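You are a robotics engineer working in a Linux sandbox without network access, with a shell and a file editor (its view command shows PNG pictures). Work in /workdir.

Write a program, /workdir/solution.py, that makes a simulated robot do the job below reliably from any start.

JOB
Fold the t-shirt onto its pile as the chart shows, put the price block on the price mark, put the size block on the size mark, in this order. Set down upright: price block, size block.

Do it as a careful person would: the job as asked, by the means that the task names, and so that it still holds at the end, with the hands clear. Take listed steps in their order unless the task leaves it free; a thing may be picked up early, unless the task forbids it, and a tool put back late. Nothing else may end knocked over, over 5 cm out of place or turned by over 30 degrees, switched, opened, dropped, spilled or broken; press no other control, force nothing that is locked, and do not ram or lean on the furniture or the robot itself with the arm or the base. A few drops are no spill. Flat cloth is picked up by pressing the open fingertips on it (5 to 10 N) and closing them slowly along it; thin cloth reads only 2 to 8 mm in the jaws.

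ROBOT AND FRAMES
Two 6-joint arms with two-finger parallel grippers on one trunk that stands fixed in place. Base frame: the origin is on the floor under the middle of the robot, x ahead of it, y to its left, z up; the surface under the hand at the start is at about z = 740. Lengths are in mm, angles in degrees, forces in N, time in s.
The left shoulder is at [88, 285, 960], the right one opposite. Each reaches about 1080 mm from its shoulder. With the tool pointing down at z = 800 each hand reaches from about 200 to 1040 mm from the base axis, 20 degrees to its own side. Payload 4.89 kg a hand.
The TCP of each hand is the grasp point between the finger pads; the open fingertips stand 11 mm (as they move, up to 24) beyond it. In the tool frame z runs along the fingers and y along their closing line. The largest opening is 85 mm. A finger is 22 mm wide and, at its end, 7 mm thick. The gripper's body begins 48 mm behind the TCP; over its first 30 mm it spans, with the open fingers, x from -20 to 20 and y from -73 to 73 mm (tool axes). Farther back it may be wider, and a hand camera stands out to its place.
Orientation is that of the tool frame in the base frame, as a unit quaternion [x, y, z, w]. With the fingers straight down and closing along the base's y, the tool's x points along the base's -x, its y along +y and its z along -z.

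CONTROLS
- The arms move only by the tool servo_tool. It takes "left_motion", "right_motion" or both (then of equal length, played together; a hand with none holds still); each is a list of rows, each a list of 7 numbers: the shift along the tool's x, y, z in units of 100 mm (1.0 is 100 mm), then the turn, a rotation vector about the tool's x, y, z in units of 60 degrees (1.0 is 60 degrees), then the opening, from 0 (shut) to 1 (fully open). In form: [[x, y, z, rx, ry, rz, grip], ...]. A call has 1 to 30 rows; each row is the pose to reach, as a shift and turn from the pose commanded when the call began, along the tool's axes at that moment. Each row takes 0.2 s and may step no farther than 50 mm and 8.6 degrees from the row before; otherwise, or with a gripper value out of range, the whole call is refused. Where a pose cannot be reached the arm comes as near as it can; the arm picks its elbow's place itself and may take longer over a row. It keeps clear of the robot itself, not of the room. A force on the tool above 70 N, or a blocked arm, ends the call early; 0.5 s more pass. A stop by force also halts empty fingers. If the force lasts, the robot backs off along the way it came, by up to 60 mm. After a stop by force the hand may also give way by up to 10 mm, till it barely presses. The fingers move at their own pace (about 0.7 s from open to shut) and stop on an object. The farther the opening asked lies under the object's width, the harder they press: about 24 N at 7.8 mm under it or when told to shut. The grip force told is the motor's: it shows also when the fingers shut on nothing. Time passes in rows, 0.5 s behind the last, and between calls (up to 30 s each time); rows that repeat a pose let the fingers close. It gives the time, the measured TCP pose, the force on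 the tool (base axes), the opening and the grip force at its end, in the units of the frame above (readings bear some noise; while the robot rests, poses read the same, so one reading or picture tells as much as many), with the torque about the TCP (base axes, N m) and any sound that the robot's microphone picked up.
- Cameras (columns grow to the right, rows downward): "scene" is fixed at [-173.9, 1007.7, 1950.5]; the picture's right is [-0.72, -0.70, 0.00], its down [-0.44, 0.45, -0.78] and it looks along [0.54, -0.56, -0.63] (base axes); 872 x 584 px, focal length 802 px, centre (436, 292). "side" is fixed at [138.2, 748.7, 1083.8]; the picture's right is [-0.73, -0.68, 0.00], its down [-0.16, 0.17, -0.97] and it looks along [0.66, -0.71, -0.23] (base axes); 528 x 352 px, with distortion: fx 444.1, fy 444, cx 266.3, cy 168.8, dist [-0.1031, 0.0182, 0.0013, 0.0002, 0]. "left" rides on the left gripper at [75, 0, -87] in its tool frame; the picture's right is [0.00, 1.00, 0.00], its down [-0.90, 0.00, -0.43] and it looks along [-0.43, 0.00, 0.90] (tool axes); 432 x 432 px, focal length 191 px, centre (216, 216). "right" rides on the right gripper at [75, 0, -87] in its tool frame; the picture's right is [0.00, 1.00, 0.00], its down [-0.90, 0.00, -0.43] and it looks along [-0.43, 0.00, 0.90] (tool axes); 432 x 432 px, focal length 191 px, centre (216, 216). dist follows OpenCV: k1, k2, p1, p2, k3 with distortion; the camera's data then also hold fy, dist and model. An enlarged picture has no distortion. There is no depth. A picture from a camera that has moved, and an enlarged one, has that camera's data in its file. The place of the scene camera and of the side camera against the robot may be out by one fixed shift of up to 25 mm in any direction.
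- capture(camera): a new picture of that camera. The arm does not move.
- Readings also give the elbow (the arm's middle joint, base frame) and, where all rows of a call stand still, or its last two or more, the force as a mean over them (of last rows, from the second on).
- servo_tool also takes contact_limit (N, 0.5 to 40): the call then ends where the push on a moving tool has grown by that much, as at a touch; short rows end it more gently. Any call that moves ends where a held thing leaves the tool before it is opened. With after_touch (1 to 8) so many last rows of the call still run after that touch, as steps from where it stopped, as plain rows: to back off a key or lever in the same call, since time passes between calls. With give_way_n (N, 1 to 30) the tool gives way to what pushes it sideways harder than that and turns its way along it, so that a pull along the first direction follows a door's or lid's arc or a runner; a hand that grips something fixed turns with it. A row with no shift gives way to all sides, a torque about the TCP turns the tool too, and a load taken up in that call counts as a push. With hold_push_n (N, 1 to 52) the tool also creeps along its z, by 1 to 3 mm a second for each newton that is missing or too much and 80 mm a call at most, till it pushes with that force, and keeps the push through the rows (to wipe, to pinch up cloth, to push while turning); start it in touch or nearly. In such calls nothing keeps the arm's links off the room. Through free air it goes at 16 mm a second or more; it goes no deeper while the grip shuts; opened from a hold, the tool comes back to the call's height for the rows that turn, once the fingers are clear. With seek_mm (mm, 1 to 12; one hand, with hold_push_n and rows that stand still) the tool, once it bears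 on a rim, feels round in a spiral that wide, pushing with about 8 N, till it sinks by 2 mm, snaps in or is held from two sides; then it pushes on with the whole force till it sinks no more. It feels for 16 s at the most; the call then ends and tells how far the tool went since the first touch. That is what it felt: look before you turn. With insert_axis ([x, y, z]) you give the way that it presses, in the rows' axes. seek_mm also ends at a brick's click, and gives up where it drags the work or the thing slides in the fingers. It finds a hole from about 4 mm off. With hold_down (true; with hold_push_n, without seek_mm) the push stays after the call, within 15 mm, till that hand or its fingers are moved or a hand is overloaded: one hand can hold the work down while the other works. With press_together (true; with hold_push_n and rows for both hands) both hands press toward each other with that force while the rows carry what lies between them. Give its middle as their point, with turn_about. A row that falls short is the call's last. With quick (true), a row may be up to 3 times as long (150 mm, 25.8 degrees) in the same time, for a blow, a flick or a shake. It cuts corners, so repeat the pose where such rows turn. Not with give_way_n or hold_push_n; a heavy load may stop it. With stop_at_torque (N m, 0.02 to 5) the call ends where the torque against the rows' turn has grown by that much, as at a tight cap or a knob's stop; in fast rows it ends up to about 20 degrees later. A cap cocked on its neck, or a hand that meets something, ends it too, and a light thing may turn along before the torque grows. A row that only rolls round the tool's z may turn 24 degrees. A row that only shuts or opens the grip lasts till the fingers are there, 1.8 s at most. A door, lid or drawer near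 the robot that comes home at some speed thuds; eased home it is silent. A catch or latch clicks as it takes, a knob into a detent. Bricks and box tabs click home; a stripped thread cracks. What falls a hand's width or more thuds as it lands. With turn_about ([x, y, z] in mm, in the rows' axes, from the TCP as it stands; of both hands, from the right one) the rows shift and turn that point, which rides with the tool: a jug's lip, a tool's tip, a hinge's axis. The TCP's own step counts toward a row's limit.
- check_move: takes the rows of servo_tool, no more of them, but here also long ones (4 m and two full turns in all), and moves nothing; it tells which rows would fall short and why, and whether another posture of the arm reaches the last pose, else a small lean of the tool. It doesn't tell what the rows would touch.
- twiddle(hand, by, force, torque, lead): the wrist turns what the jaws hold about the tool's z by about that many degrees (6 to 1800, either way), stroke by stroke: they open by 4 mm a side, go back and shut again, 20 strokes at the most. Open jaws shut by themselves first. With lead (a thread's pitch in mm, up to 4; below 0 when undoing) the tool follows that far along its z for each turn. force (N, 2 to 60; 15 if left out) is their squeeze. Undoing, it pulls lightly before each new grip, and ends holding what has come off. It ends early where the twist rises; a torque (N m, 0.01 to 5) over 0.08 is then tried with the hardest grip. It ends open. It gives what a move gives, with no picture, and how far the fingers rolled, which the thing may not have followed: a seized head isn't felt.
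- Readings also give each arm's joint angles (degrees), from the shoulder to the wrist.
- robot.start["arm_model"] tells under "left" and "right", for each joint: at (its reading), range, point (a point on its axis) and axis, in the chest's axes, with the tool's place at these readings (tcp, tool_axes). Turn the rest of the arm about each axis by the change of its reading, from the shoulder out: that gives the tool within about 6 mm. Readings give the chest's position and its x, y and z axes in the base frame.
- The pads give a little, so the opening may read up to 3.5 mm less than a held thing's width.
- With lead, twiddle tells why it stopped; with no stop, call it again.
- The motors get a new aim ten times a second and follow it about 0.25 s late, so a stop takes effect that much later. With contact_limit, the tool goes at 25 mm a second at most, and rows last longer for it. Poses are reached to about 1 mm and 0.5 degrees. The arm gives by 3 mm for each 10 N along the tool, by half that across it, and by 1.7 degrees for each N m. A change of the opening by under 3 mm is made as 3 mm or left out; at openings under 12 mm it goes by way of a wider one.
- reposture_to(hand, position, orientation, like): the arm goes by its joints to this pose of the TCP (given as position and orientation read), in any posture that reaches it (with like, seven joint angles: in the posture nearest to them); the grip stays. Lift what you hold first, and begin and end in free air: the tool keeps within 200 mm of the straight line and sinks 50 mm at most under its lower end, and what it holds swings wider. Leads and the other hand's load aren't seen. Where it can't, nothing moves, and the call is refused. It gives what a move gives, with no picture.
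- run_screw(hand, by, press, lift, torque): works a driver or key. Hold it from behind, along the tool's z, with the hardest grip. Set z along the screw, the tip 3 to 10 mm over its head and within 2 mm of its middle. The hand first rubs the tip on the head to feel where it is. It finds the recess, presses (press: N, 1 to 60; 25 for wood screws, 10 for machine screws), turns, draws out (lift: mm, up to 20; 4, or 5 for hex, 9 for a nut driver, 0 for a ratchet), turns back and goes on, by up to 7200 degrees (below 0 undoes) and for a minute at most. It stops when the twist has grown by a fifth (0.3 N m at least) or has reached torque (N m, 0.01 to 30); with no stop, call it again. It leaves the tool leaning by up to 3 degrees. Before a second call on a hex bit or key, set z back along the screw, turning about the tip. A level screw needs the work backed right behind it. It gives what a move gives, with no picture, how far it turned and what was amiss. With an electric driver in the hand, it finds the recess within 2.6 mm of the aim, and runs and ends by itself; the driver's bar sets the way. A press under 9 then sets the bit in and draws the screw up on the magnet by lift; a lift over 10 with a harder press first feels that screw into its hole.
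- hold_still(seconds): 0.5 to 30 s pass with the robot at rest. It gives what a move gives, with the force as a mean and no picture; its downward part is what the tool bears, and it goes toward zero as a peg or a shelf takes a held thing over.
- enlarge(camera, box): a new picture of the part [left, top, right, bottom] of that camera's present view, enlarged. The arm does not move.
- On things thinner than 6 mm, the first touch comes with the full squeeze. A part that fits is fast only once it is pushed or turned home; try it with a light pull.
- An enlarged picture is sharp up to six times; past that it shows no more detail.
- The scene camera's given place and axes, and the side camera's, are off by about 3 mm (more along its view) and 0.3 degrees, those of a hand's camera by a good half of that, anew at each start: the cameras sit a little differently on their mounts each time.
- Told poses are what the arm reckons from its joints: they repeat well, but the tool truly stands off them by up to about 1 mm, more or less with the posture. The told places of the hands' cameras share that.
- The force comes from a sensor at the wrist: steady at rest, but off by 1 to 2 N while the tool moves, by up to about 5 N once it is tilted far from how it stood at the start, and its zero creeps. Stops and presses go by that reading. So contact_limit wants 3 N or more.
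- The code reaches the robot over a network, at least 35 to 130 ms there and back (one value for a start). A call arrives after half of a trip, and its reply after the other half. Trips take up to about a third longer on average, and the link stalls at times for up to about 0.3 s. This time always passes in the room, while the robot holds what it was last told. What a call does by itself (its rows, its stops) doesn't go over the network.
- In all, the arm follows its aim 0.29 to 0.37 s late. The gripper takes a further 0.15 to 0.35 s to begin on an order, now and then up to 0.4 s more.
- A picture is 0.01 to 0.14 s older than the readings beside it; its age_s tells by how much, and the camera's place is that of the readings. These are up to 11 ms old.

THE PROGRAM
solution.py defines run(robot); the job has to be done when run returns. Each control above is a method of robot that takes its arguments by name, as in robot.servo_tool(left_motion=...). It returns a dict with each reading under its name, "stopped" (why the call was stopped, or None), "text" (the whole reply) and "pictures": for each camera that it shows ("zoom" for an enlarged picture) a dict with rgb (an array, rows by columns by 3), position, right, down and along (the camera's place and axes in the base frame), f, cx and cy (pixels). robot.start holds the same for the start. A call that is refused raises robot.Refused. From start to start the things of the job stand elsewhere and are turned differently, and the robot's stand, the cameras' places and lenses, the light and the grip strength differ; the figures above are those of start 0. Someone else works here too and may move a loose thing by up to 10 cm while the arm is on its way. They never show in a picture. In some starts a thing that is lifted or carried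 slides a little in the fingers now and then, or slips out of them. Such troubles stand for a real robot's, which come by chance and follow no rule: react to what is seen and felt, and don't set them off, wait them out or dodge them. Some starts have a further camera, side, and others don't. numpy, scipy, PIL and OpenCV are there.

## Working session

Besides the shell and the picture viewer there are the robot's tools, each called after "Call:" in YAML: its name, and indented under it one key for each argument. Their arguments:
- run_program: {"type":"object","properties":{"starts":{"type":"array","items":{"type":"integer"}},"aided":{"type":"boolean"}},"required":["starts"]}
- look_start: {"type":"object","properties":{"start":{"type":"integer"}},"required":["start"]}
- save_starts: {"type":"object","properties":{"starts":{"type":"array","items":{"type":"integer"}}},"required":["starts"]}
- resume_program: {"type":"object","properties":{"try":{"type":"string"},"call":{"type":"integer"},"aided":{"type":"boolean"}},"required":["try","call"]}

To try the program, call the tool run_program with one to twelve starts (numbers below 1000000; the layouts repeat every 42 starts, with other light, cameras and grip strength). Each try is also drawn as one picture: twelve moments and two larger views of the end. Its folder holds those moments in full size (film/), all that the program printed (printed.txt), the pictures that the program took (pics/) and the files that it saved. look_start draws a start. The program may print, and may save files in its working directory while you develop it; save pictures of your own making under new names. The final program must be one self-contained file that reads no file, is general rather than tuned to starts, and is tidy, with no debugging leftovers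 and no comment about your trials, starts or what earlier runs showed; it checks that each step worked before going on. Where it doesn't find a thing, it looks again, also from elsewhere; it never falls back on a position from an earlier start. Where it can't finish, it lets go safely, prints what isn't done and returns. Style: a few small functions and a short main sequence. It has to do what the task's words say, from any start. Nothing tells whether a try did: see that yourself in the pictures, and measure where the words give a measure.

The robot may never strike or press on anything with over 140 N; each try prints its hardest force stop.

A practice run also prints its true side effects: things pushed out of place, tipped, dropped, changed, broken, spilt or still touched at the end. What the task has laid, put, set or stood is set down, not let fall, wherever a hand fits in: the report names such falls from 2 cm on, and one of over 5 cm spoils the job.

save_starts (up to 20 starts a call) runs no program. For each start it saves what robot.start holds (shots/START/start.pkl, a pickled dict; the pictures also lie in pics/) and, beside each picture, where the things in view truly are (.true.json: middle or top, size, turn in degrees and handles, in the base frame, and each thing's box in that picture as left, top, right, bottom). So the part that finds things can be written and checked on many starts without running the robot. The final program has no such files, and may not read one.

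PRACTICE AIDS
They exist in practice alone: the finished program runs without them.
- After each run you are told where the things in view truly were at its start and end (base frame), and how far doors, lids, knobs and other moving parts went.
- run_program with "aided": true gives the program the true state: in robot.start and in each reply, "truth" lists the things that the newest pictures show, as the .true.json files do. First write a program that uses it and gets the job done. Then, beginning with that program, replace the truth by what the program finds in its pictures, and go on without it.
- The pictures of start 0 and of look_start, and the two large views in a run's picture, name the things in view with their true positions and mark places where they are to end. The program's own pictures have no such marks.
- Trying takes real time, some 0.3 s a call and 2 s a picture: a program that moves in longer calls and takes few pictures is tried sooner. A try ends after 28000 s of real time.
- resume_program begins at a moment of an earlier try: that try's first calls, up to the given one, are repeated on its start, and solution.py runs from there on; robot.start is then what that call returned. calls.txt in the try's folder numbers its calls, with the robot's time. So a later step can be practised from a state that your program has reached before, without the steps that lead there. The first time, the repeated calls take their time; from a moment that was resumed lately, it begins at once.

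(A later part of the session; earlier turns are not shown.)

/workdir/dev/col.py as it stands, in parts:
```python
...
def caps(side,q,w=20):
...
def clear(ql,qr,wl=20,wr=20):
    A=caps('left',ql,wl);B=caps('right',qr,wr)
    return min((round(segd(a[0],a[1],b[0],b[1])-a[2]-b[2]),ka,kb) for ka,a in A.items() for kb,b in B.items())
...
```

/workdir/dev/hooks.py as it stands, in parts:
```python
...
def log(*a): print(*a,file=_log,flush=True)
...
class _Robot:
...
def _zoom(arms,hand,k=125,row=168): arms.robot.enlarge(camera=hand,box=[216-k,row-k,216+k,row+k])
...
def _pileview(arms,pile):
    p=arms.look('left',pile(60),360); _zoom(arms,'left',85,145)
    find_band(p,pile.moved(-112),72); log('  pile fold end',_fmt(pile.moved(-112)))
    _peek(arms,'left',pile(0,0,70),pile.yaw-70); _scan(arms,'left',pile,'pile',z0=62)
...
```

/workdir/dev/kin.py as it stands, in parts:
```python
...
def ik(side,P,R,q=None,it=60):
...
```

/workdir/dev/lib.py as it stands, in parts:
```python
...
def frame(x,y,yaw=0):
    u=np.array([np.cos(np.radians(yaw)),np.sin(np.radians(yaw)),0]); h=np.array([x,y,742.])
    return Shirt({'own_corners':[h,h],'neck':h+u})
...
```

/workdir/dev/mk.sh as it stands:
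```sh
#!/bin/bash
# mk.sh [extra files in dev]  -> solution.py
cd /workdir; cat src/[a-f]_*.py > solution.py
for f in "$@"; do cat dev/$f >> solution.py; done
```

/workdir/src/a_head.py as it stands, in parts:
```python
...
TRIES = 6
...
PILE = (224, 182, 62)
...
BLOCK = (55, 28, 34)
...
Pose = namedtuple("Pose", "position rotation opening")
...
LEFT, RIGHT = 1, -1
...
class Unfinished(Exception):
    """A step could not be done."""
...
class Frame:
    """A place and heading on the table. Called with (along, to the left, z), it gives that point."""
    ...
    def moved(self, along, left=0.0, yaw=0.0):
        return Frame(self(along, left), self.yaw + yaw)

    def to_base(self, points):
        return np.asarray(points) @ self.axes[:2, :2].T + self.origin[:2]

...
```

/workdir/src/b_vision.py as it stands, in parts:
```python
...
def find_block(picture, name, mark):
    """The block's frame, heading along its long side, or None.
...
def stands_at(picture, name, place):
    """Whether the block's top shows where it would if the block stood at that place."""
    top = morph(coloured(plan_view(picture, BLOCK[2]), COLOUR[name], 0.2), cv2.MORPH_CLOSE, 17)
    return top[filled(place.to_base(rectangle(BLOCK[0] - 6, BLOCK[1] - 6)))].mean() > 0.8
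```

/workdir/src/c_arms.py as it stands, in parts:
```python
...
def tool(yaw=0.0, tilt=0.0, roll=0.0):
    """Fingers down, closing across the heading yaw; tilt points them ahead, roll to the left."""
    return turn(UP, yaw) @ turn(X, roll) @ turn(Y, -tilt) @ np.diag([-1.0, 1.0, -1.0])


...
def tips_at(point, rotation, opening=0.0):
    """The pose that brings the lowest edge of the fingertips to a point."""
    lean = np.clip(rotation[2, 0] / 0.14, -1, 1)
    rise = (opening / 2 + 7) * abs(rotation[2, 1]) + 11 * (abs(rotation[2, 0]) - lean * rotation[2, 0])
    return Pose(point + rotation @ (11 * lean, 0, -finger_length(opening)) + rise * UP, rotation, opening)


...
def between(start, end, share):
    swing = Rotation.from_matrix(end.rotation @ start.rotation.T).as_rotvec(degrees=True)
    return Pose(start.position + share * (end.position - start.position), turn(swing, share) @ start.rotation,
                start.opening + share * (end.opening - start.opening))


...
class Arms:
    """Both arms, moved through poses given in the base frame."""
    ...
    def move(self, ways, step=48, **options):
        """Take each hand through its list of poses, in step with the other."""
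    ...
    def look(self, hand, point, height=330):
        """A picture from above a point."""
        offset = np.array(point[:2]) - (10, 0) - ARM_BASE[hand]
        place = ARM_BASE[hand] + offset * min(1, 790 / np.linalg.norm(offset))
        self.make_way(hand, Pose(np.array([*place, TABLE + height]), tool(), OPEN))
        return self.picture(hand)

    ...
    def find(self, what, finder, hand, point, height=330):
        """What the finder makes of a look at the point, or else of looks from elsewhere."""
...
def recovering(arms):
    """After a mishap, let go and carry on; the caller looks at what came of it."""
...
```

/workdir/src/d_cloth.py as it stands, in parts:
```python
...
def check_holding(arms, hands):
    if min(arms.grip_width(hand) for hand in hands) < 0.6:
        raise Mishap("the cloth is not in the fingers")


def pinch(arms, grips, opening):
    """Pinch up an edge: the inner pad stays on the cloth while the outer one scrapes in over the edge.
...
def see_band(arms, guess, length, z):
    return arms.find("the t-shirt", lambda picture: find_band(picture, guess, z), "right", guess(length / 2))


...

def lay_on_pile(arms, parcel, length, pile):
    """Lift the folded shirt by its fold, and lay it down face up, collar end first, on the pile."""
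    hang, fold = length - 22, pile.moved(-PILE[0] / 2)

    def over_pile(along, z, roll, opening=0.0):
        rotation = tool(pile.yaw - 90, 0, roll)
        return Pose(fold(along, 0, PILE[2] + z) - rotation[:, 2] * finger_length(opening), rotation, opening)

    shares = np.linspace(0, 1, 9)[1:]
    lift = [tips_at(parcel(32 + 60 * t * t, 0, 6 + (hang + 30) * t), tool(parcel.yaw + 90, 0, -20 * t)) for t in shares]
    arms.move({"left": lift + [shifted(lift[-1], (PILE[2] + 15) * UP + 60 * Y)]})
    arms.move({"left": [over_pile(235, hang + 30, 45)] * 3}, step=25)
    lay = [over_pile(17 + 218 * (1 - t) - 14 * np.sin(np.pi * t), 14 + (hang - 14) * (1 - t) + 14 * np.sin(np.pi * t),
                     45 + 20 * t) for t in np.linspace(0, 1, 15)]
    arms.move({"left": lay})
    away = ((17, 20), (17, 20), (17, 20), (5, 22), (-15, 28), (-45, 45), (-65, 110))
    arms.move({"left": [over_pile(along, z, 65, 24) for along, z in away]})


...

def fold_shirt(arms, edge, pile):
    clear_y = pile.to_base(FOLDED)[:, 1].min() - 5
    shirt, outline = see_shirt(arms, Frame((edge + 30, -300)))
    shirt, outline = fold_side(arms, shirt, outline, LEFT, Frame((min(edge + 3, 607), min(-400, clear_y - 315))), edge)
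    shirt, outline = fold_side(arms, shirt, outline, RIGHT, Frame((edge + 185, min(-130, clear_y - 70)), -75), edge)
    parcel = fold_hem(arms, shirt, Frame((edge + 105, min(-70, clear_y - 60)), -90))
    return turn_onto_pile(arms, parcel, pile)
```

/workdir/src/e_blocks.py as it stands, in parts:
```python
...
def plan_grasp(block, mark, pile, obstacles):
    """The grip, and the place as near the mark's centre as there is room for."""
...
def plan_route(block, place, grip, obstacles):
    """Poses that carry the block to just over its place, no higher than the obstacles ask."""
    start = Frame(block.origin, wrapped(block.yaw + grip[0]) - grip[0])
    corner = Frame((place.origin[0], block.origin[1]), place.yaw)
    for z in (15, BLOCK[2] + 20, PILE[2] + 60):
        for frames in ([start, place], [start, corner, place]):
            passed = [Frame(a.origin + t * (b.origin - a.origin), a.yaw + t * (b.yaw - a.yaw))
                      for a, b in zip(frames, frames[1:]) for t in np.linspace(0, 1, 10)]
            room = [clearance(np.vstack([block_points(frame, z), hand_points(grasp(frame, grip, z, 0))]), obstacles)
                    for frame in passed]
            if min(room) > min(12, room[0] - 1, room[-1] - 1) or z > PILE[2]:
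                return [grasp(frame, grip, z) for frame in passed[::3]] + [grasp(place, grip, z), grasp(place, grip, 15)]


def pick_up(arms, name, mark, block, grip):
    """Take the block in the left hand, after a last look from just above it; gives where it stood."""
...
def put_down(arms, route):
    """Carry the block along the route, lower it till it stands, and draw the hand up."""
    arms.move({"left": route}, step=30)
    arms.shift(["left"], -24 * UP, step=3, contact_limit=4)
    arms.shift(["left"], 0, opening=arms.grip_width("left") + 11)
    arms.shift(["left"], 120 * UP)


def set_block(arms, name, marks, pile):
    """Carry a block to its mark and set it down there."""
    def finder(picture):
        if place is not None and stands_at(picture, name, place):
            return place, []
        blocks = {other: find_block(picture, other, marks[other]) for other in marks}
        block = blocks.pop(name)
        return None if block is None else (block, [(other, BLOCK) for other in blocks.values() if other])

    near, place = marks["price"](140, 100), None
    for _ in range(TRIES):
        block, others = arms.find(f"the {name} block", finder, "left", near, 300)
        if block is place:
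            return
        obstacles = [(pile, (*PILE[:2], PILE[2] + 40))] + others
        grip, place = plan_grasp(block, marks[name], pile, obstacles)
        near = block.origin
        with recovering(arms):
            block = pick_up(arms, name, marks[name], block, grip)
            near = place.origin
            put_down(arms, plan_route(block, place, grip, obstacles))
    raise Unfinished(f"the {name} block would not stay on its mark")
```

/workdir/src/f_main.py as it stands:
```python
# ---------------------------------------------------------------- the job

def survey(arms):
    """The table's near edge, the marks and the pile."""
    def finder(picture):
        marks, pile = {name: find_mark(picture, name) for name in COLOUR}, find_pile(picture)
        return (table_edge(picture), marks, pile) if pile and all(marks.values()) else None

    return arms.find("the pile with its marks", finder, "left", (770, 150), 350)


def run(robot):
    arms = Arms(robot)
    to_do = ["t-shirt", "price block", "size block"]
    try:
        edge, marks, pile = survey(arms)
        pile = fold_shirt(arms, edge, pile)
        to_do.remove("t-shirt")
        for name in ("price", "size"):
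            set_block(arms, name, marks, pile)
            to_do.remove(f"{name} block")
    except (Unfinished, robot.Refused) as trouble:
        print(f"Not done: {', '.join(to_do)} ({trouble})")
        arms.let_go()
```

View /workdir/dev/sheet.png

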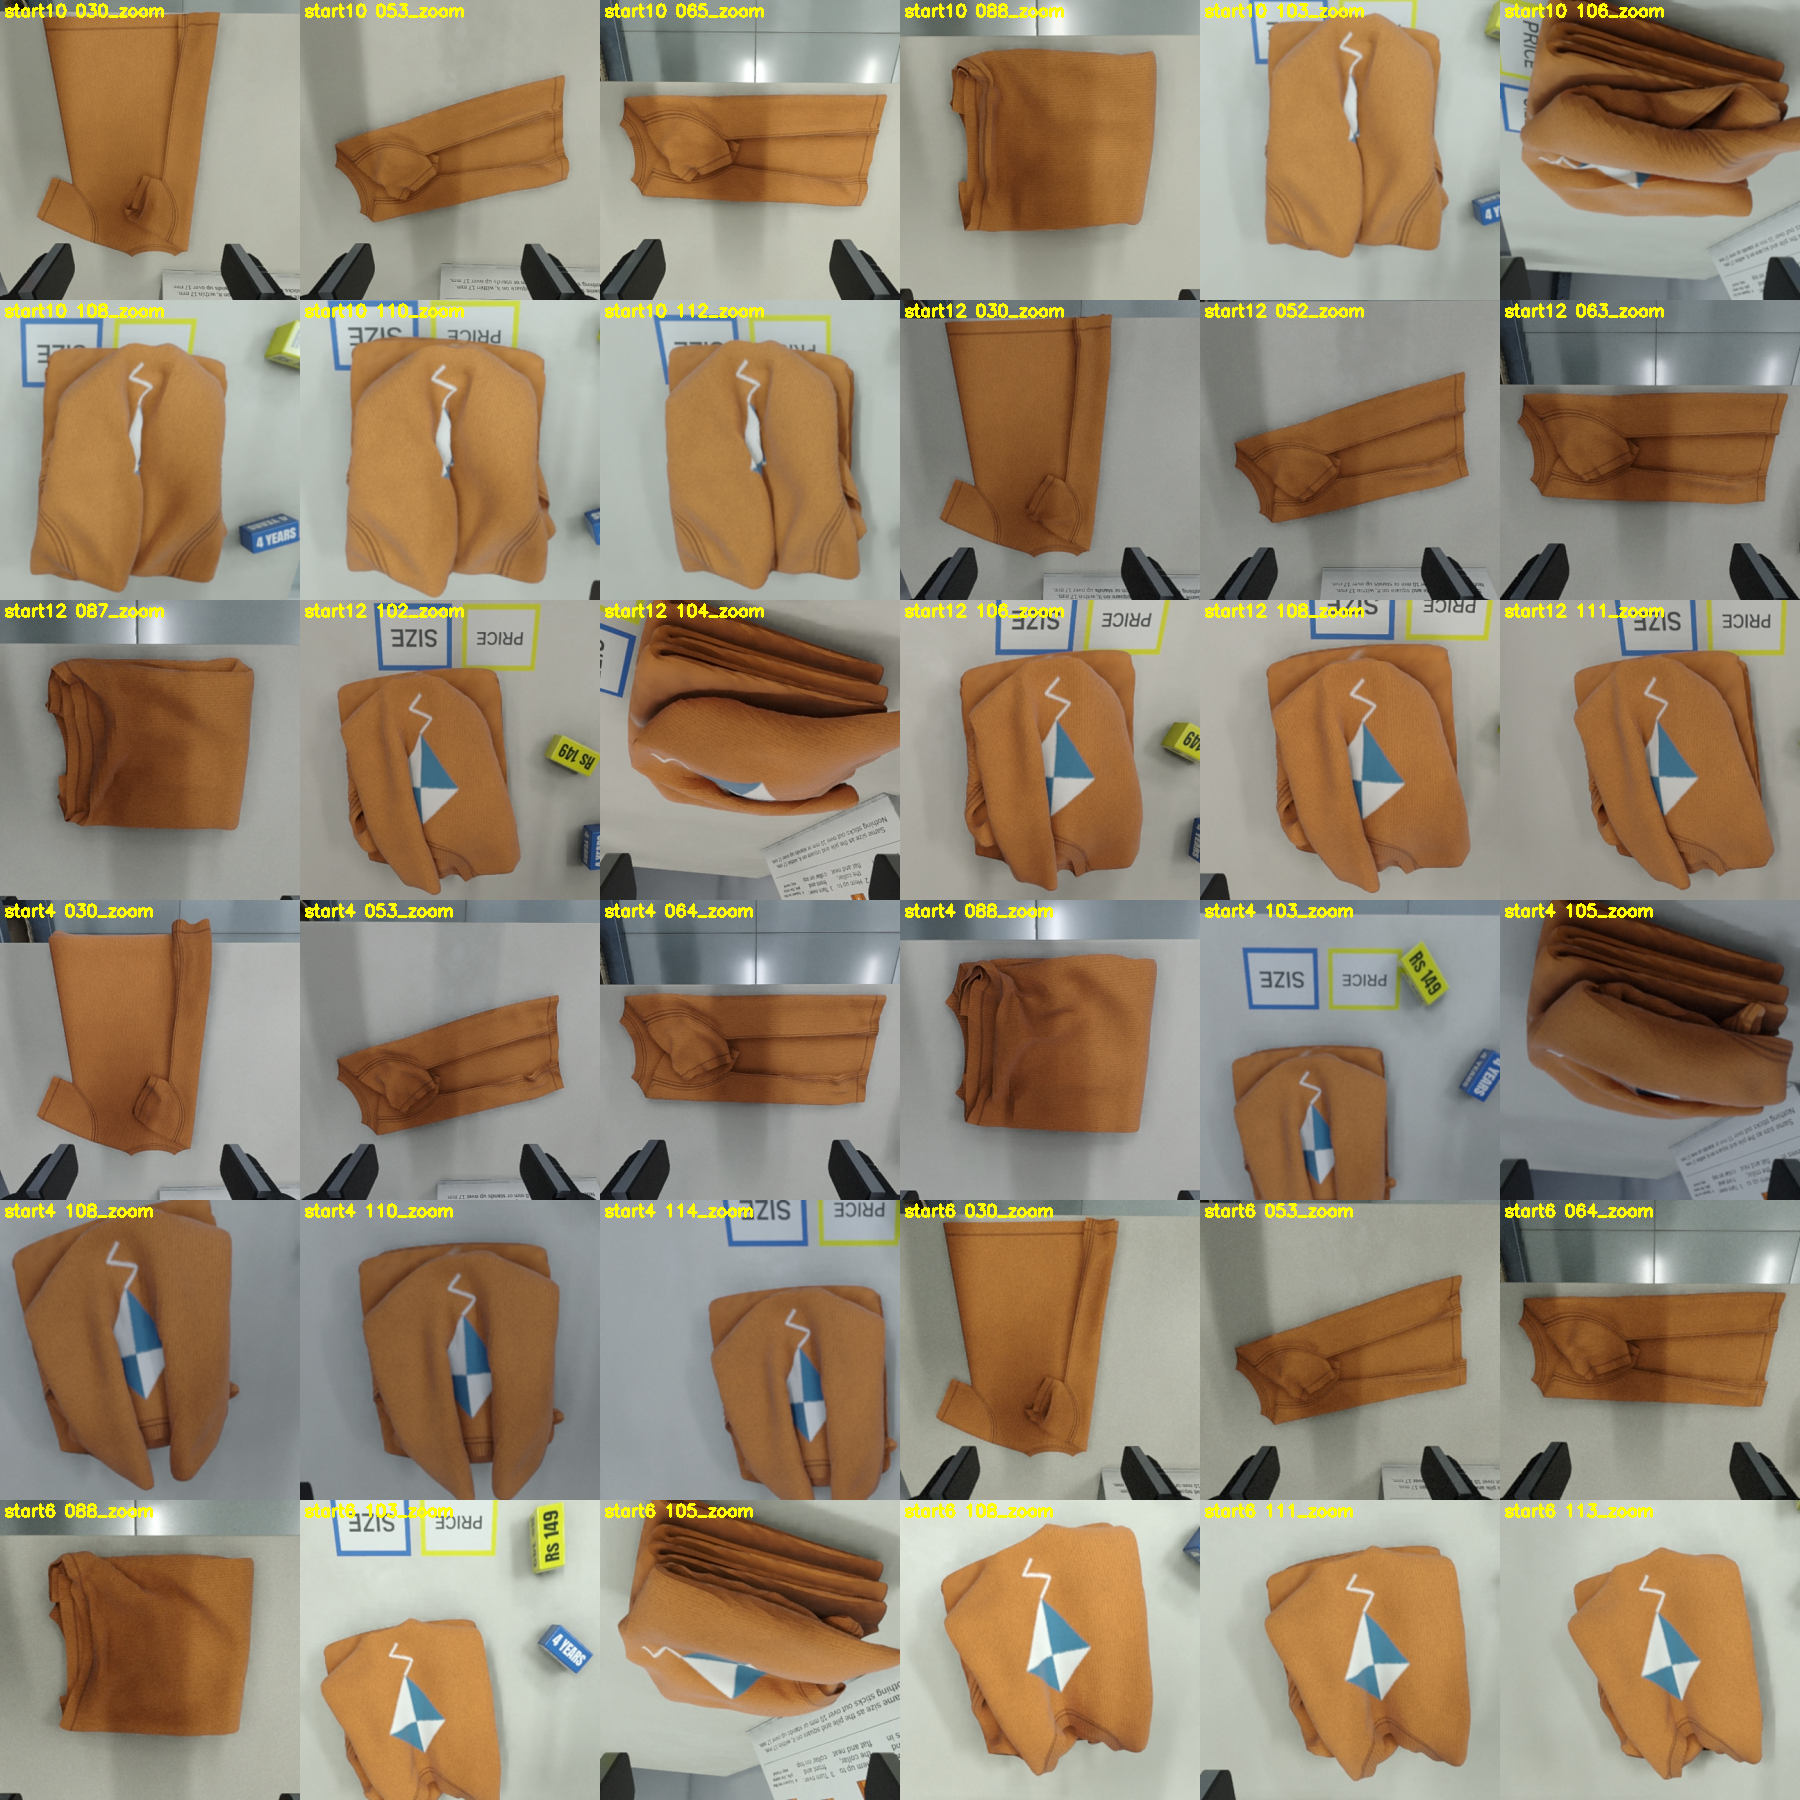

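```bash
cd /workdir && cat dev/kin.py dev/col.py dev/fake.py
```

```text
import pickle, numpy as np
from scipy.spatial.transform import Rotation as Ro
d=pickle.load(open('/workdir/shots/0/start.pkl','rb'))
AM=d['arm_model']
J=[0,1,3,4,5,6]
def fk(side,q,full=False):
    m=AM[side]; R=np.eye(3); t=np.zeros(3); pts=[];axs=[]
    for j,a in zip(J,q):
        p=np.array(m['point'][j]); ax=np.array(m['axis'][j]); ax=ax/np.linalg.norm(ax)
        pts.append(R@p+t+[0,0,960]); axs.append(R@ax)
        r=Ro.from_rotvec(ax*np.radians(a-m['at'][j])).as_matrix()
        t=R@(p-r@p)+t; R=R@r
    P=R@np.array(m['tcp'])+t+[0,0,960]; Rt=R@np.array(m['tool_axes']).T
    return (P,Rt,np.array(pts),np.array(axs)) if full else (P,Rt)
def ik(side,P,R,q=None,it=60):
    m=AM[side]
    q=np.array([m['at'][j] for j in J]) if q is None else np.array(q,float)
    lo=np.array([m['range'][j][0] for j in J]);hi=np.array([m['range'][j][1] for j in J])
    for _ in range(it):
        p,r,pts,axs=fk(side,q,True)
        e=np.r_[P-p,200*Ro.from_matrix(R@r.T).as_rotvec()]
        if np.linalg.norm(e)<0.3: break
        Jm=np.vstack([np.cross(axs,p-pts).T,200*axs.T])
        dq=np.degrees(np.linalg.solve(Jm.T@Jm+100*np.eye(6),Jm.T@e))
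        dq*=min(1,15/np.abs(dq).max())
        q=np.clip(q+dq,lo,hi)
    return q,np.linalg.norm(e)
def ori(yaw=0,tilt=0,tdir=0):
    R0=np.diag([-1.,1,-1])
    a=np.radians(tdir)
    return Ro.from_rotvec(np.radians(tilt)*np.array([np.sin(a),-np.cos(a),0])).as_matrix()@Ro.from_euler('z',yaw,degrees=True).as_matrix()@R0
if __name__=='__main__':
    for side,by in(('left',420),('right',-420)):
        for tilt in (0,15,30,45,60,75,90):
            out=[]
            for y in (200,100,0,-100,-200,-300,-400,-500,-600):
                lo,hi=300,1300
                for _ in range(9):
                    x=(lo+hi)/2
                    td=np.degrees(np.arctan2(y-by,x-60))
                    q,e=ik(side,np.array([x,y,755.]),ori(td,tilt,td))
                    if e<1: lo=x
                    else: hi=x
                out.append(int(lo))
            print(side,tilt,out)
from kin import *
def caps(side,q,w=20):
    P,R,p,a=fk(side,q,True)
    sg=1 if side=='left' else -1
    inn=np.cross(p[4]-p[3],a[4]); 
    w1=p[3]; w2=p[4]; lat=(w2-w1); lat=lat/np.linalg.norm(lat)
    z=R[:,2]; w3=P-242*z; ax5=(w3-w2)/np.linalg.norm(w3-w2)
    el=p[2]; base=np.array([60,420.*sg,960])
    sh=base+lat*138; el2=el+lat*131
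    C={'upper':(sh,el2,55),'elbow':(el-lat*20,el2+lat*10,58),'fore':(el,w1,42),'w1':(w1-lat*20,w2,42),'w2':(w2-ax5*20,w3,42),'w3':(w3-z*20,P-z*90,42),
       'grip':(P-z*65+R[:,1]*(25+w/4),P-z*65-R[:,1]*(25+w/4),22),'fing':(P-z*50,P+z*12,12+w/2),'cam':(P-z*120+R[:,0]*30,P-z*95+R[:,0]*80,22)}
    return C
def segd(p1,q1,p2,q2):
    t=np.linspace(0,1,25)[:,None]; X=p1+(q1-p1)*t; d=q2-p2
    s=np.clip((X-p2)@d/(d@d),0,1)[:,None]
    return np.linalg.norm(X-p2-s*d,axis=1).min()
def clear(ql,qr,wl=20,wr=20):
    A=caps('left',ql,wl);B=caps('right',qr,wr)
    return min((round(segd(a[0],a[1],b[0],b[1])-a[2]-b[2]),ka,kb) for ka,a in A.items() for kb,b in B.items())
def pair(Pl,Rl,Pr,Rr):
    ql,el=ik('left',np.array(Pl,float),Rl);qr,er=ik('right',np.array(Pr,float),Rr)
    return round(el),round(er),clear(ql,qr),ql.round(),qr.round()
if __name__=='__main__':
    print(pair([599.9,-35.8,896.8],ori(1),[849.3,-69.3,887.5],ori(1,22,1)))
    print(pair([609.9,-75,861],ori(-65,15,-90),[858.5,-63.9,868.7],ori(1,22,1)))
"kinematic stand-in for the robot: checks reach, row limits and arm clearance"
import sys,json,runpy,io,contextlib,os
os.environ['FAKE_ROBOT']='1'
from col import *
class Refused(Exception): pass
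def ext(w): return 11+57*(np.sqrt(1-(w/114-.103)**2)-.766)
class Fake:
    Refused=Refused
    def __init__(s,n):
        s.start=pickle.load(open(f'/workdir/shots/{n}/start.pkl','rb')); T={}
        for c in s.start['pictures']:
            for t in json.load(open(f'/workdir/shots/{n}/pics/000_{c}.true.json'))['things']: T[(t['name'],tuple(t.get('centre',t.get('top'))))]=t
        s.truth=s.start['truth']=list(T.values()); s.t=0; s.n=0; s.notes=[]
        s.P={h:np.array(s.start[h+'_position']) for h in('left','right')}; s.R={h:Ro.from_quat(s.start[h+'_orientation']).as_matrix() for h in s.P}
        s.w={h:85. for h in s.P}; s.q={h:np.array(s.start[h+'_joint angles'])[J] for h in s.P}; s.F={h:[0,0,0] for h in s.P}
    def reply(s,stopped=None):
        r={'clock':s.t,'stopped':stopped,'text':'','pictures':{},'truth':s.truth}
        for h in s.P: r.update({h+'_position':list(map(float,s.P[h].round(1))),h+'_orientation':list(Ro.from_matrix(s.R[h]).as_quat()),h+'_grip_width':max(s.w[h],3.),h+'_finger_force':0,h+'_contact_force':s.F[h],h+'_mean force':s.F[h],h+'_joint angles':list(np.insert(s.q[h],2,0))})
        return r
    def low(s,h): return s.P[h][2]+s.R[h][2,2]*ext(s.w[h])-11*abs(s.R[h][2,0])-(s.w[h]/2+7)*abs(s.R[h][2,1])
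    def servo_tool(s,left_motion=None,right_motion=None,**kw):
        s.n+=1; M={h:m for h,m in(('left',left_motion),('right',right_motion)) if m is not None}
        P0={h:s.P[h].copy() for h in M};R0={h:s.R[h].copy() for h in M}; n=len(list(M.values())[0]); assert n<=30
        worst=(999,); short={}; stop=None; k=3 if kw.get('quick') else 1
        for h,m in M.items():
            pr=np.zeros(7)
            for i,r in enumerate(np.array(m)):
                if np.linalg.norm(r[:3]-pr[:3])>.5*k or np.degrees((Ro.from_rotvec(r[3:6]*60,degrees=True)*Ro.from_rotvec(pr[3:6]*60,degrees=True).inv()).magnitude())>(8.6*k if np.abs(r[3:5]-pr[3:5]).max()>1e-3 else 24): raise Refused(f'call {s.n} {h} row {i} too long')
                pr=r
        for i in range(n):
            for h,m in M.items():
                r=np.array(m[i]); s.P[h]=P0[h]+R0[h]@r[:3]*100; s.R[h]=R0[h]@Ro.from_rotvec(r[3:6]*60,degrees=True).as_matrix(); s.w[h]=r[6]*85
                s.F[h]=[0,0,0]
                if kw.get('hold_push_n') or (kw.get('contact_limit') and s.low(h)<742):
                    s.P[h]+=s.R[h][:,2]*(s.low(h)-742)/max(.3,-s.R[h][2,2]); s.F[h]=[0,0,7]
                    if kw.get('contact_limit'): stop='the force on the tool changed'
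                s.q[h],e=ik(h,s.P[h],s.R[h],s.q[h],it=25)
                if e>2: short[h]=max(short.get(h,0),round(e))
                for nm,(a,b,rad) in caps(h,s.q[h],s.w[h]).items():
                    if nm!='fing' and any(p[2]-rad<745 and p[0]>600-rad for p in(a,b)): short[h+' '+nm]='low'
            worst=min(worst,clear(s.q['left'],s.q['right'],s.w['left'],s.w['right'])+(i,)); s.t+=.2
            if stop: break
        s.t+=.5
        if short or worst[0]<48: s.notes.append(f'call {s.n}: short {short} clear {worst} q {s.q["left"].round()} {s.q["right"].round()}')
        return s.reply(stop)
    def capture(s,camera):
        s.n+=1; r=s.reply(); r['pictures']={camera:s.start['pictures'][camera]}; return r
    def enlarge(s,camera,box):
        s.n+=1; r=s.reply(); r['pictures']={'zoom':s.start['pictures'][camera]}; return r
    def hold_still(s,seconds): s.n+=1; s.t+=seconds; return s.reply()
if __name__=='__main__':
    g=runpy.run_path('/workdir/solution.py')
    for n in [a for a in sys.argv[1:] if a!='-v']:
        f=Fake(int(n)); o=io.StringIO()
        try:
            with contextlib.redirect_stdout(o): g['run'](f)
        finally:
            if '-v' in sys.argv: print(o.getvalue())
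            print('start',n,'time',round(f.t),'calls',f.n); print('\n'.join(f.notes))
```

```bash
cd /workdir/dev && cat > k2.py <<'EOF'
from col import *
exec(open('/workdir/src/a_head.py').read().split('# ---------------------------------------------------------------- reading')[0]+open('/workdir/src/c_arms.py').read())
PILES={0:(790,176,11),1:(847,211,4),2:(878,70,1),4:(880,131,4),5:(806,144,-19),8:(801,129,26),9:(892,118,7),13:(848,90,-22),15:(837,165,15),17:(766,144,22),21:(763,127,-14),25:(796,1,3)}
def path(pile,tl,tr,r0,r1,s=66,hang=203):
    fold=pile.moved(-112); out=[]
    for t in np.linspace(0,1,7):
        d={}
        for h,sg,tilt in(('left',1,tl),('right',-1,tr)):
            R=tool(pile.yaw-90,tilt,r0+(r1-r0)*t); d[h]=(fold(17+218*(1-t),sg*s,62+14+(hang+16)*(1-t))-R[:,2]*25,R)
        out.append(d)
    return out
def test(pile,*a):
    q={'left':None,'right':None}; sh={'left':0,'right':0}; cl=(999,); low=999
    P=path(pile,*a)[::-1]
    for h,y in(('left',420),('right',-420)):
        p,R=P[0][h]; R0=tool(0,20); q[h],_=ik(h,np.array([700,0,900.]),R0)
        for t in np.linspace(0,1,6): b=between(Pose(np.array([700,0,900.]),R0,0),Pose(p,R,0),t); q[h],_=ik(h,b.position,b.rotation,q[h])
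    q0={h:v.round().astype(int) for h,v in q.items()}
    for d in P:
        for h in d:
            q[h],e=ik(h,*d[h],q[h]); sh[h]=max(sh[h],round(e))
            low=min(low,min(min(a[2],b[2])-r-740 for k,(a,b,r) in caps(h,q[h]).items() if k not in('fing','grip')))
        cl=min(cl,clear(q['left'],q['right']))
    return sh['left'],sh['right'],cl,round(low),q0
if __name__=='__main__':
  for a in((35,5,45,65),(35,-20,45,65),(25,-35,45,65),(20,-35,65,65),(10,-45,65,65)):
    print(a)
    for n,(x,y,w) in PILES.items():
        r=test(Frame((x,y),w),*a); print('  ',n,*r[:2],*r[2],r[3],end=' |')
    print()
EOF
python3 k2.py
```

```text
(35, 5, 45, 65)
   0 0 0 45 w3 cam 17 |   1 0 245 45 w3 cam 22 |   2 0 0 45 w3 cam 17 |   4 0 241 45 w3 cam 18 |   5 0 0 45 w3 cam 54 |   8 0 0 45 w3 cam 14 |   9 0 258 45 w3 cam 16 |   13 0 0 45 w3 cam 47 |   15 0 199 45 w3 cam 15 |   17 0 0 45 w3 cam 14 |   21 0 0 45 w3 cam 39 |   25 0 0 45 w3 cam 15 |
(35, -20, 45, 65)
   0 0 0 100 fing fing 17 |   1 0 71 97 fing cam 22 |   2 0 0 100 fing fing 17 |   4 0 0 100 fing fing 18 |   5 0 0 100 fing fing 35 |   8 0 0 100 fing fing 14 |   9 0 71 98 fing cam 16 |   13 0 0 100 fing fing 34 |   15 0 0 100 fing fing 15 |   17 0 0 100 fing fing 14 |   21 0 0 100 fing fing 33 |   25 0 0 100 fing fing 15 |
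(25, -35, 45, 65)
   0 0 0 101 fing fing 16 |   1 0 0 101 fing fing 14 |   2 0 0 101 fing fing 15 |   4 0 0 101 fing fing 15 |   5 0 0 101 fing fing 15 |   8 0 0 101 fing fing 26 |   9 0 75 101 fing fing 16 |   13 0 0 101 fing fing 14 |   15 0 8 101 fing fing 17 |   17 0 0 101 fing fing 21 |   21 0 0 101 fing fing 14 |   25 0 0 101 fing fing 17 |
(20, -35, 65, 65)
   0 0 0 100 fing fing 16 |   1 0 0 100 fing fing 14 |   2 0 0 100 fing fing 15 |   4 0 0 100 fing fing 15 |   5 0 0 100 fing fing 15 |   8 0 0 100 fing fing 26 |   9 0 0 100 fing fing 16 |   13 0 0 100 fing fing 14 |   15 0 0 100 fing fing 17 |   17 0 0 100 fing fing 21 |   21 0 0 100 fing fing 14 |   25 0 0 100 fing fing 17 |
(10, -45, 65, 65)
   0 0 0 99 fing fing 3 |   1 0 0 99 fing fing 1 |   2 0 0 99 fing fing 3 |   4 0 0 99 fing fing 2 |   5 0 0 99 fing fing -1 |   8 0 0 99 fing fing 21 |   9 0 0 99 fing fing 4 |   13 0 0 99 fing fing -1 |   15 0 0 99 fing fing 6 |   17 0 0 99 fing fing 12 |   21 0 0 99 fing fing -1 |   25 0 0 99 fing fing 5 |
```

```bash
cd /workdir/dev && python3 - <<'EOF'
from k2 import *
np.set_printoptions(precision=0,suppress=True)
for n,a in((4,(25,-30,60,65)),(17,(25,-30,60,65)),(4,(25,-30,50,50))):
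    pile=Frame(PILES[n][:2],PILES[n][2]); r=test(pile,*a); print(n,a,r)
    for h,q in r[4].items():
        print(' ',h,{k:(min((A,B),key=lambda p:p[2])-[0,0,740+rad]).round().astype(int).tolist() for k,(A,B,rad) in caps(h,q).items() if k in('fore','w1','w2','w3','cam')})
EOF
```

```text
4 (25, -30, 60, 65) (0, 0, (100, 'fing', 'fing'), 21, {'left': array([  0,  55, 110, 230,  68, -88]), 'right': array([ 20,  62,  88, 217,  74,  97])})
  left {'fore': [510, 413, 43], 'w1': [510, 286, 43], 'w2': [501, 286, 25], 'w3': [680, 229, 74], 'cam': [701, 305, 81]}
  right {'fore': [594, -218, 38], 'w1': [601, -237, 38], 'w2': [544, -101, 20], 'w3': [700, 0, 73], 'cam': [662, 8, 111]}
17 (25, -30, 60, 65) (0, 0, (100, 'fing', 'fing'), 25, {'left': array([ 14,  53, 125, 245,  99, -75]), 'right': array([ 14,  57, 101, 221,  53,  86])})
  left {'fore': [401, 328, 42], 'w1': [370, 205, 42], 'w2': [363, 206, 23], 'w3': [548, 185, 75], 'cam': [543, 264, 83]}
  right {'fore': [547, -291, 46], 'w1': [552, -311, 46], 'w2': [507, -170, 28], 'w3': [643, -42, 80], 'cam': [604, -46, 117]}
4 (25, -30, 50, 50) (0, 0, (100, 'fing', 'fing'), 85, {'left': array([  0,  46, 110, 207,  68, -88]), 'right': array([ 19,  56,  88, 198,  72, 100])})
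  left {'fore': [525, 413, 115], 'w1': [525, 286, 115], 'w2': [513, 286, 99], 'w3': [698, 229, 104], 'cam': [716, 305, 106]}
  right {'fore': [609, -224, 99], 'w1': [615, -243, 99], 'w2': [556, -107, 82], 'w3': [718, -2, 94], 'cam': [686, 7, 141]}
```

```bash
cd /workdir && python3 - <<'EOF'
d=open('src/d_cloth.py').read()
old=d[d.index('def lay_on_pile'):d.index('def fold_shirt')]
d=d.replace(old,'''LAY = dict(corners={"left": (64, 25), "right": (-64, -22)}, depth=32, opening=48, rolls=(60, 58), start=235, end=17, bow=14)


def lay_on_pile(arms, parcel, length, pile):
    """Lift the folded shirt by the corners of its fold, and lay it face up, collar end first, on the pile."""
    corners, depth, opening, (roll0, roll1), far, near, bow = LAY.values()

    def carry(way, opening=0.0, step=48):
        arms.move({hand: [tips_at(frame(0, left, z), tool(frame.yaw - 90, tilt, roll), opening) for frame, z, roll in way]
                   for hand, (left, tilt) in corners.items()}, step)
        if not opening:
            check_holding(arms, corners)

    start, fold, hang = parcel.moved(depth, 0, 180), pile.moved(-PILE[0] / 2), length - 22
    pinch(arms, {hand: (start(0, left), start.yaw - 90, tilt, LEFT) for hand, (left, tilt) in corners.items()}, opening)
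    high, above = PILE[2] + hang + 30, fold.moved(far)
    shares = np.linspace(0, 1, 11)[1:]
    carry([(start.moved(-60 * t * t), 6 + (hang + 30) * t, 0) for t in shares] + [(start.moved(-30), high, 15)])
    start = start.moved(-30)
    carry([(Frame(start.origin + t * (above.origin - start.origin), start.yaw + t * (above.yaw - start.yaw)),
            high, 15 + t * (roll0 - 15)) for t in (*shares, 1, 1)], step=25)
    carry([(fold.moved(near + (far - near) * (1 - t) - bow * np.sin(np.pi * t)),
            PILE[2] + 8 + (hang - 14) * (1 - t) + bow * np.sin(np.pi * t), roll0 + (roll1 - roll0) * t)
           for t in np.linspace(0, 1, 15)])
    away = ((0, 4), (0, 4), (0, 4), (12, 6), (32, 12), (62, 30), (82, 95))
    carry([(fold.moved(near - back), PILE[2] + z, roll1) for back, z in away], 24)


def turn_onto_pile(arms, parcel, pile):
    """Turn the folded shirt over onto the pile; gives the pile's frame."""
    pile = arms.find("the pile", find_pile, "left", pile(40))
    for _ in range(TRIES):
        parcel, length, _ = see_band(arms, parcel, PILE[0], 14)
        with recovering(arms):
            lay_on_pile(arms, parcel, length, pile)
            return pile
    raise Unfinished("the folded shirt could not be picked up")


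''')
open('src/d_cloth.py','w').write(d)
e=open('src/e_blocks.py').read()
old=e[e.index('def set_block'):]
e=e.replace(old,'''def set_block(arms, name, marks, pile, places):
    """See to it that a block stands on its mark. places holds where each block was last set down."""
    def finder(picture):
        if name in places and stands_at(picture, name, places[name]):
            return places[name], []
        block = find_block(picture, name, marks[name])
        others = [find_block(picture, other, marks[other]) or places.get(other) for other in marks if other != name]
        return None if block is None else (block, [(other, BLOCK) for other in others if other])

    near = places.get(name, marks["price"].moved(140, 100)).origin
    for _ in range(TRIES):
        block, others = arms.find(f"the {name} block", finder, "left", near, 300)
        if block is places.get(name):
            return
        obstacles = [(pile, (*PILE[:2], PILE[2] + 40))] + others
        grip, places[name] = plan_grasp(block, marks[name], pile, obstacles)
        near = block.origin
        with recovering(arms):
            block = pick_up(arms, name, marks[name], block, grip)
            near = places[name].origin
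            put_down(arms, plan_route(block, places[name], grip, obstacles))
    raise Unfinished(f"the {name} block would not stay on its mark")


''')
open('src/e_blocks.py','w').write(e)
f=open('src/f_main.py').read()
f=f.replace('''        for name in ("price", "size"):
            set_block(arms, name, marks, pile)
            to_do.remove(f"{name} block")
''','''        places = {}
        for name in ("price", "size", "price"):
            set_block(arms, name, marks, pile, places)
''')
open('src/f_main.py','w').write(f)
EOF
python3 dev/fake2.py 0 1 2 4 5 8 9 11 13 15 17 19 21 25 2>&1 | cut -c1-120 | sed 's/|.*//'
```

```text
start 0 time 165 calls 102 pile [790.0, 176.0] 11.0 edge 587.0 
     carry<lay_on_pile call 69: short {} clear (22, 'w1', 'elbow', 11)
     carry<lay_on_pile call 70: short {} clear (36, 'w2', 'elbow', 0)
start 1 time 167 calls 102 pile [847.0, 211.0] 4.0 edge 587.0 
     carry<lay_on_pile call 69: short {} clear (22, 'w1', 'elbow', 11)
     carry<lay_on_pile call 70: short {} clear (32, 'w1', 'elbow', 0)
start 2 time 162 calls 101 pile [878.0, 70.0] 1.0 edge 587.0 
     carry<lay_on_pile call 69: short {} clear (18, 'w1', 'elbow', 11)
     carry<lay_on_pile call 70: short {} clear (31, 'w1', 'elbow', 0)
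start 4 time 166 calls 101 pile [880.0, 131.0] 4.0 edge 637.0 
     carry<lay_on_pile call 69: short {'right': 103} clear (27, 'w1', 'elbow', 8)
     carry<lay_on_pile call 70: short {'right': 123} clear (55, 'fing', 'cam', 0)
start 5 time 162 calls 101 pile [806.0, 144.0] -19.0 edge 587.0 
     carry<lay_on_pile call 69: short {} clear (22, 'w1', 'elbow', 11)
start 8 time 165 calls 101 pile [801.0, 129.0] 26.0 edge 587.0 
     carry<lay_on_pile call 69: short {} clear (22, 'w1', 'elbow', 11)
     carry<lay_on_pile call 70: short {} clear (34, 'w1', 'elbow', 0)
start 9 time 164 calls 102 pile [892.0, 118.0] 7.0 edge 587.0 
     carry<lay_on_pile call 69: short {} clear (22, 'w1', 'elbow', 11)
     carry<lay_on_pile call 70: short {} clear (31, 'w1', 'elbow', 0)
start 11 time 170 calls 102 pile [807.0, 197.0] 7.0 edge 637.0 
     carry<lay_on_pile call 69: short {'right': 103} clear (27, 'w1', 'elbow', 8)
     carry<lay_on_pile call 70: short {'right': 103} clear (58, 'cam', 'elbow', 0)
start 13 time 168 calls 101 pile (848, 90) -22 edge 587.0 
     carry<lay_on_pile call 69: short {} clear (16, 'w1', 'elbow', 11)
     carry<lay_on_pile call 70: short {} clear (32, 'w1', 'elbow', 0)
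start 15 time 167 calls 101 pile [837.0, 165.0] 15.0 edge 637.0 
     carry<lay_on_pile call 69: short {'right': 103} clear (27, 'w1', 'elbow', 8)
     carry<lay_on_pile call 70: short {'right': 119} clear (56, 'fing', 'cam', 0)
start 17 time 163 calls 101 pile [766.0, 144.0] 22.0 edge 587.0 
     carry<lay_on_pile call 69: short {} clear (22, 'w1', 'elbow', 11)
     carry<lay_on_pile call 70: short {} clear (35, 'w1', 'elbow', 0)
start 19 time 167 calls 101 pile [805.0, 109.0] 0.0 edge 637.0 
     carry<lay_on_pile call 69: short {'right': 103} clear (27, 'w2', 'elbow', 8)
     carry<lay_on_pile call 70: short {'right': 89} clear (61, 'w3', 'cam', 0)
start 21 time 168 calls 101 pile [763.0, 127.0] -14.0 edge 587.0 
     carry<lay_on_pile call 69: short {} clear (22, 'w1', 'elbow', 11)
start 25 time 160 calls 101 pile [796.0, 1.0] 3.0 edge 587.0 
     carry<lay_on_pile call 69: short {'left': 89} clear (10, 'w2', 'elbow', 10)
     carry<lay_on_pile call 70: short {} clear (7, 'w2', 'elbow', 0)
```

```bash
cd /workdir/dev && cat > k3.py <<'EOF'
from k2 import *
import itertools
from multiprocessing import Pool
C={"left": (64, 25), "right": (-64, -22)}
def run(way,q):
    worst=(999,); sh=0; q=dict(q); e5=999
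    for (f0,z0,r0),(f1,z1,r1) in zip(way,way[1:]):
        for t in(.33,.67,1):
            f=Frame(f0.origin+t*(f1.origin-f0.origin),f0.yaw+t*(f1.yaw-f0.yaw))
            for h,(l,tl) in C.items():
                p=tips_at(f(0,l,z0+t*(z1-z0)),tool(f.yaw-90,tl,r0+t*(r1-r0))); q[h],e=ik(h,p.position,p.rotation,q[h],it=30); sh=max(sh,e); e5=min(e5,abs(q[h][2]))
            worst=min(worst,clear(q['left'],q['right']))
    return round(sh),worst,round(e5)
def case(a):
    dx,dy,yaw,roll=a; out=[]
    for (x,y),pl in(((692,-155),9),((742,-155),15),((692,-235),25),((692,-175),13)):
        s=Frame((x,y),90); q={}
        for h,(l,tl) in C.items(): p=tips_at(s(0,l,5),tool(0,tl)); q[h],_=ik(h,p.position,p.rotation)
        pile=Frame(PILES[pl][:2],PILES[pl][2])
        out.append(run([(s,5,0),(Frame((x+dx,y+dy),90-yaw),230,roll),(Frame((x+dx,y+dy+25),90-yaw-15),295,roll+12),(pile.moved(123),295,60)],q))
    return a,max(o[0] for o in out),min(o[1] for o in out),min(o[2] for o in out)
if __name__=='__main__':
    R=Pool(4).map(case,list(itertools.product((-50,0,40),(-30,30),(0,30,60),(0,25,45))))
    for r in sorted(R,key=lambda r:(r[1]>2,-min(r[2][0],60)-r[3]))[:14]: print(r)
EOF
python3 k3.py
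```

```text
((-50, -30, 30, 0), 0, (68, 'w3', 'cam'), 27)
((-50, -30, 30, 25), 0, (67, 'w3', 'cam'), 27)
((-50, -30, 30, 45), 0, (68, 'w3', 'cam'), 27)
((-50, -30, 60, 0), 0, (68, 'w3', 'cam'), 27)
((-50, -30, 60, 25), 0, (68, 'w3', 'cam'), 27)
((-50, -30, 60, 45), 0, (68, 'w3', 'cam'), 27)
((-50, 30, 0, 0), 0, (61, 'w2', 'elbow'), 27)
((-50, 30, 30, 0), 0, (68, 'w3', 'cam'), 27)
((-50, 30, 30, 25), 0, (68, 'w3', 'cam'), 27)
((-50, 30, 30, 45), 0, (68, 'w3', 'cam'), 27)
((-50, 30, 60, 0), 0, (68, 'w3', 'cam'), 27)
((-50, 30, 60, 25), 0, (67, 'w3', 'cam'), 27)
((-50, 30, 60, 45), 0, (68, 'w3', 'cam'), 27)
((0, -30, 30, 0), 0, (68, 'w3', 'cam'), 27)
```

```bash
cd /workdir && python3 - <<'EOF'
d=open('src/d_cloth.py').read()
old=d[d.index("    high, above = PILE[2] + hang + 30"):d.index("    carry([(fold.moved(near + (far")]
d=d.replace(old,'''    high, lifted = PILE[2] + hang + 30, start.moved(10, 30, -40)
    shares = np.linspace(0, 1, 11)[1:]
    carry([(start.moved(-80 * t * (1 - t)).toward(lifted, t * t), 6 + (hang + 30) * t, 20 * t * t) for t in shares])
    carry([(lifted.toward(fold.moved(far), t), min(high, hang + 36 + 400 * t), 20 + t * (roll0 - 20))
           for t in (*shares, 1, 1)], step=25)
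''')
open('src/d_cloth.py','w').write(d)
a=open('src/a_head.py').read()
a=a.replace('''    def to_base(self''','''    def toward(self, other, share):
        return Frame(self.origin + share * (other.origin - self.origin), self.yaw + share * (other.yaw - self.yaw))

    def to_base(self''')
open('src/a_head.py','w').write(a)
e=open('src/e_blocks.py').read()
e=e.replace('''[Frame(a.origin + t * (b.origin - a.origin), a.yaw + t * (b.yaw - a.yaw))
                      for a, b in zip(frames, frames[1:]) for t in np.linspace(0, 1, 10)]''','''[a.toward(b, t) for a, b in zip(frames, frames[1:]) for t in np.linspace(0, 1, 10)]''')
open('src/e_blocks.py','w').write(e)
EOF
python3 dev/fake2.py 0 1 2 4 5 8 9 11 13 15 17 19 21 25 2>&1 | cut -c1-120 | sed 's/|.*//' | grep -v ^start; grep -n -A3 "find_pile\|turn_onto" runs/024_start12/log.txt | cut -c1-110 | sed -n 5,22p; for s in 6 12 4 10; do grep -B3 "approach<pinch" runs/024_start$s/log.txt | tail -4 | cut -c1-70 | grep enlarge;  grep "release<turn_hem" runs/024_start$s/log.txt | cut -c1-40;  grep -B4 "approach<pinch" runs/024_start$s/log.txt | tail -10 | head -5| cut -c1-60 | grep "^\["; done
```

```text
--
91:  > find_pile F(796,114,6.6)
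92-[65] make_way<look t=120 | l [ 560  171 1000] e[ 0.2  0.7 -0.5] F[-0.3 -0.5  0. ] w85.2 f0.0 
93-[66] make_way<look t=122 | r [ 685 -232 1070] e[-0.5  0.1  0.5] F[ 0.2 -0.2 -0.2] w85.2 f0.1 
94-   truth 780.0 [[649, -340, 755], [732, -339, 744], [637, -223, 751], [736, -246, 754]] [695.0, -329.0, 742
--
98:[69] make_way<turn_onto_pile t=124 | r [ 599 -520 1000] e[-1.1 -0.1  0.3] F[0.2 0.3 0.3] w85.2 f0.1 
99-[70] approach<pinch t=127 | l [ 694 -131  766] e[-0.7 -0.   1. ] F[-0.4  0.3  4.5] w48.7 f0.7 
100-[71] press<pinch t=129 | l [ 694 -132  765] e[-0.6 -0.3  0.2] F[-1.4 -1.1  7.9] w49.6 f1.4 
101:[72] pinch<turn_onto_pile t=131 | l [ 695 -155  768] e[0.6 0.8 3.2] F[0.5 1.4 7. ] w3.7 f21.1 
102:[73] pinch<turn_onto_pile t=132 | l [ 694 -154  773] e[-1.1  0.3 -4.7] F[0.4 0.  0.5] w3.7 f20.5 
103:[74] lay_on_pile<turn_onto_pile t=134 | l [ 695 -149 1073] e[ 0.8 -0.7  0.5] F[ 0.2 -1.  -0.6] w3.7 f21.1 
104:[75] lay_on_pile<turn_onto_pile t=138 | l [ 901  126 1044] e[ 0.2 -0.2  0.8] F[ 1.3 -1.8  1.3] w3.7 f20.6 
105:[76] lay_on_pile<turn_onto_pile t=142 | l [680 100 827] e[0.5 0.1 1. ] F[ 3.6 -1.1  2.5] w3.1 f20.0 
106:[77] lay_on_pile<turn_onto_pile t=144 | l [598  90 923] e[ 0.1 -0.2  0.7] F[ 3.4 -0.9  2.2] w24.5 f0.1 
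107-[78] make_way<look t=148 | l [ 799  138 1102] e[ 0.8 -0.8  1.5] F[ 0.2 -0.7 -0.4] w85.2 f0.0 
108-   truth 857.0 [[867, 141, 808], [868, 55, 808], [861, 168, 822], [881, 95, 803]] [907.0, 108.0, 804.0]
109-[79] capture left
[68] enlarge right
[58] release<turn_hem_over t=116 | l [ 6
[48] capture right
[49] enlarge right
[50] approach<pinch t=102 | l [624 -78 768] e[ 1.2 -0.   0.1
[68] enlarge right
[58] release<turn_hem_over t=109 | l [ 6
[48] capture right
[49] enlarge right
[50] approach<pinch t=96 | l [622 -79 769] e[ 0.2 -0.4  0.9]
[68] enlarge right
[58] release<turn_hem_over t=111 | l [ 6
[48] capture right
[49] enlarge right
[50] approach<pinch t=98 | l [674 -77 768] e[-0.6 -0.4 -0.2]
[68] enlarge right
[58] release<turn_hem_over t=118 | l [ 6
[48] capture right
[49] enlarge right
[50] approach<pinch t=102 | l [625 -77 769] e[ 0.  -1.6  1.1
```

```bash
cd /workdir && cat > dev/x5.py <<'EOF'
def run(robot):
    arms=Arms(_Robot(robot))
    turn_onto_pile(arms,Frame((710,-120),-90),Frame((820,130)))
    log('wall',round(_time.time()-_T0))
EOF
python3 - <<'EOF'
h=open('/workdir/dev/hooks.py').read()
h=h.replace("p=arms.look('left',pile(60),360); _zoom(arms,'left',85,145)","p=arms.look('left',pile(60),360)")
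open('/workdir/dev/hooks.py','w').write(h)
EOF
dev/mk.sh hooks.py x5.py
```

```text
(no output)
```

Call:
resume_program:
  try: "024_start12"
  call: 68
  aided: true

```text
start 12: the program ran to its end; ended at 171 s after 26 calls; force stops 0; side effects: none; picture: runs/025_start12/film.png
truly, at the start (base frame, mm): orange t-shirt middle [840.0, -269.0, 742.0], its own corners (two of the hem, then the upper outer ends) [[620.0, -451.0, 742.0], [598.0, -119.0, 742.0], [938.0, -9.0, 743.0], [972.0, -513.0, 743.0]], the middle of its top edge [1042.0, -255.0, 742.0], 100% lying open; price block middle [767.0, 283.0, 757.0], turned -113.0 degrees; price mark top [647.0, 190.0, 740.0], turned -90.0 degrees; size block middle [885.0, 335.0, 757.0], turned -173.0 degrees; size mark top [647.0, 95.0, 740.0], turned -90.0 degrees; folded orange t-shirt middle [795.0, 112.0, 792.0], turned -84.0 degrees; folded orange t-shirt middle [808.0, 116.0, 771.0], turned -83.0 degrees; folded orange t-shirt middle [801.0, 119.0, 750.0], turned -86.0 degrees
truly, at the end (base frame, mm): orange t-shirt middle [786.0, 124.0, 812.0], its own corners (two of the hem, then the upper outer ends) [[870.0, 222.0, 752.0], [889.0, 74.0, 810.0], [802.0, 155.0, 814.0], [868.0, 173.0, 807.0]], the middle of its top edge [900.0, 106.0, 805.0], 32% lying open; price block middle [767.0, 283.0, 757.0], turned -113.0 degrees; price mark top [647.0, 190.0, 740.0], turned -90.0 degrees; size block middle [885.0, 335.0, 757.0], turned -173.0 degrees; size mark top [647.0, 95.0, 740.0], turned -90.0 degrees; folded orange t-shirt middle [795.0, 112.0, 792.0], turned -84.0 degrees; folded orange t-shirt middle [808.0, 116.0, 771.0], turned -83.0 degrees; folded orange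 t-shirt middle [801.0, 119.0, 750.0], turned -86.0 degrees
```

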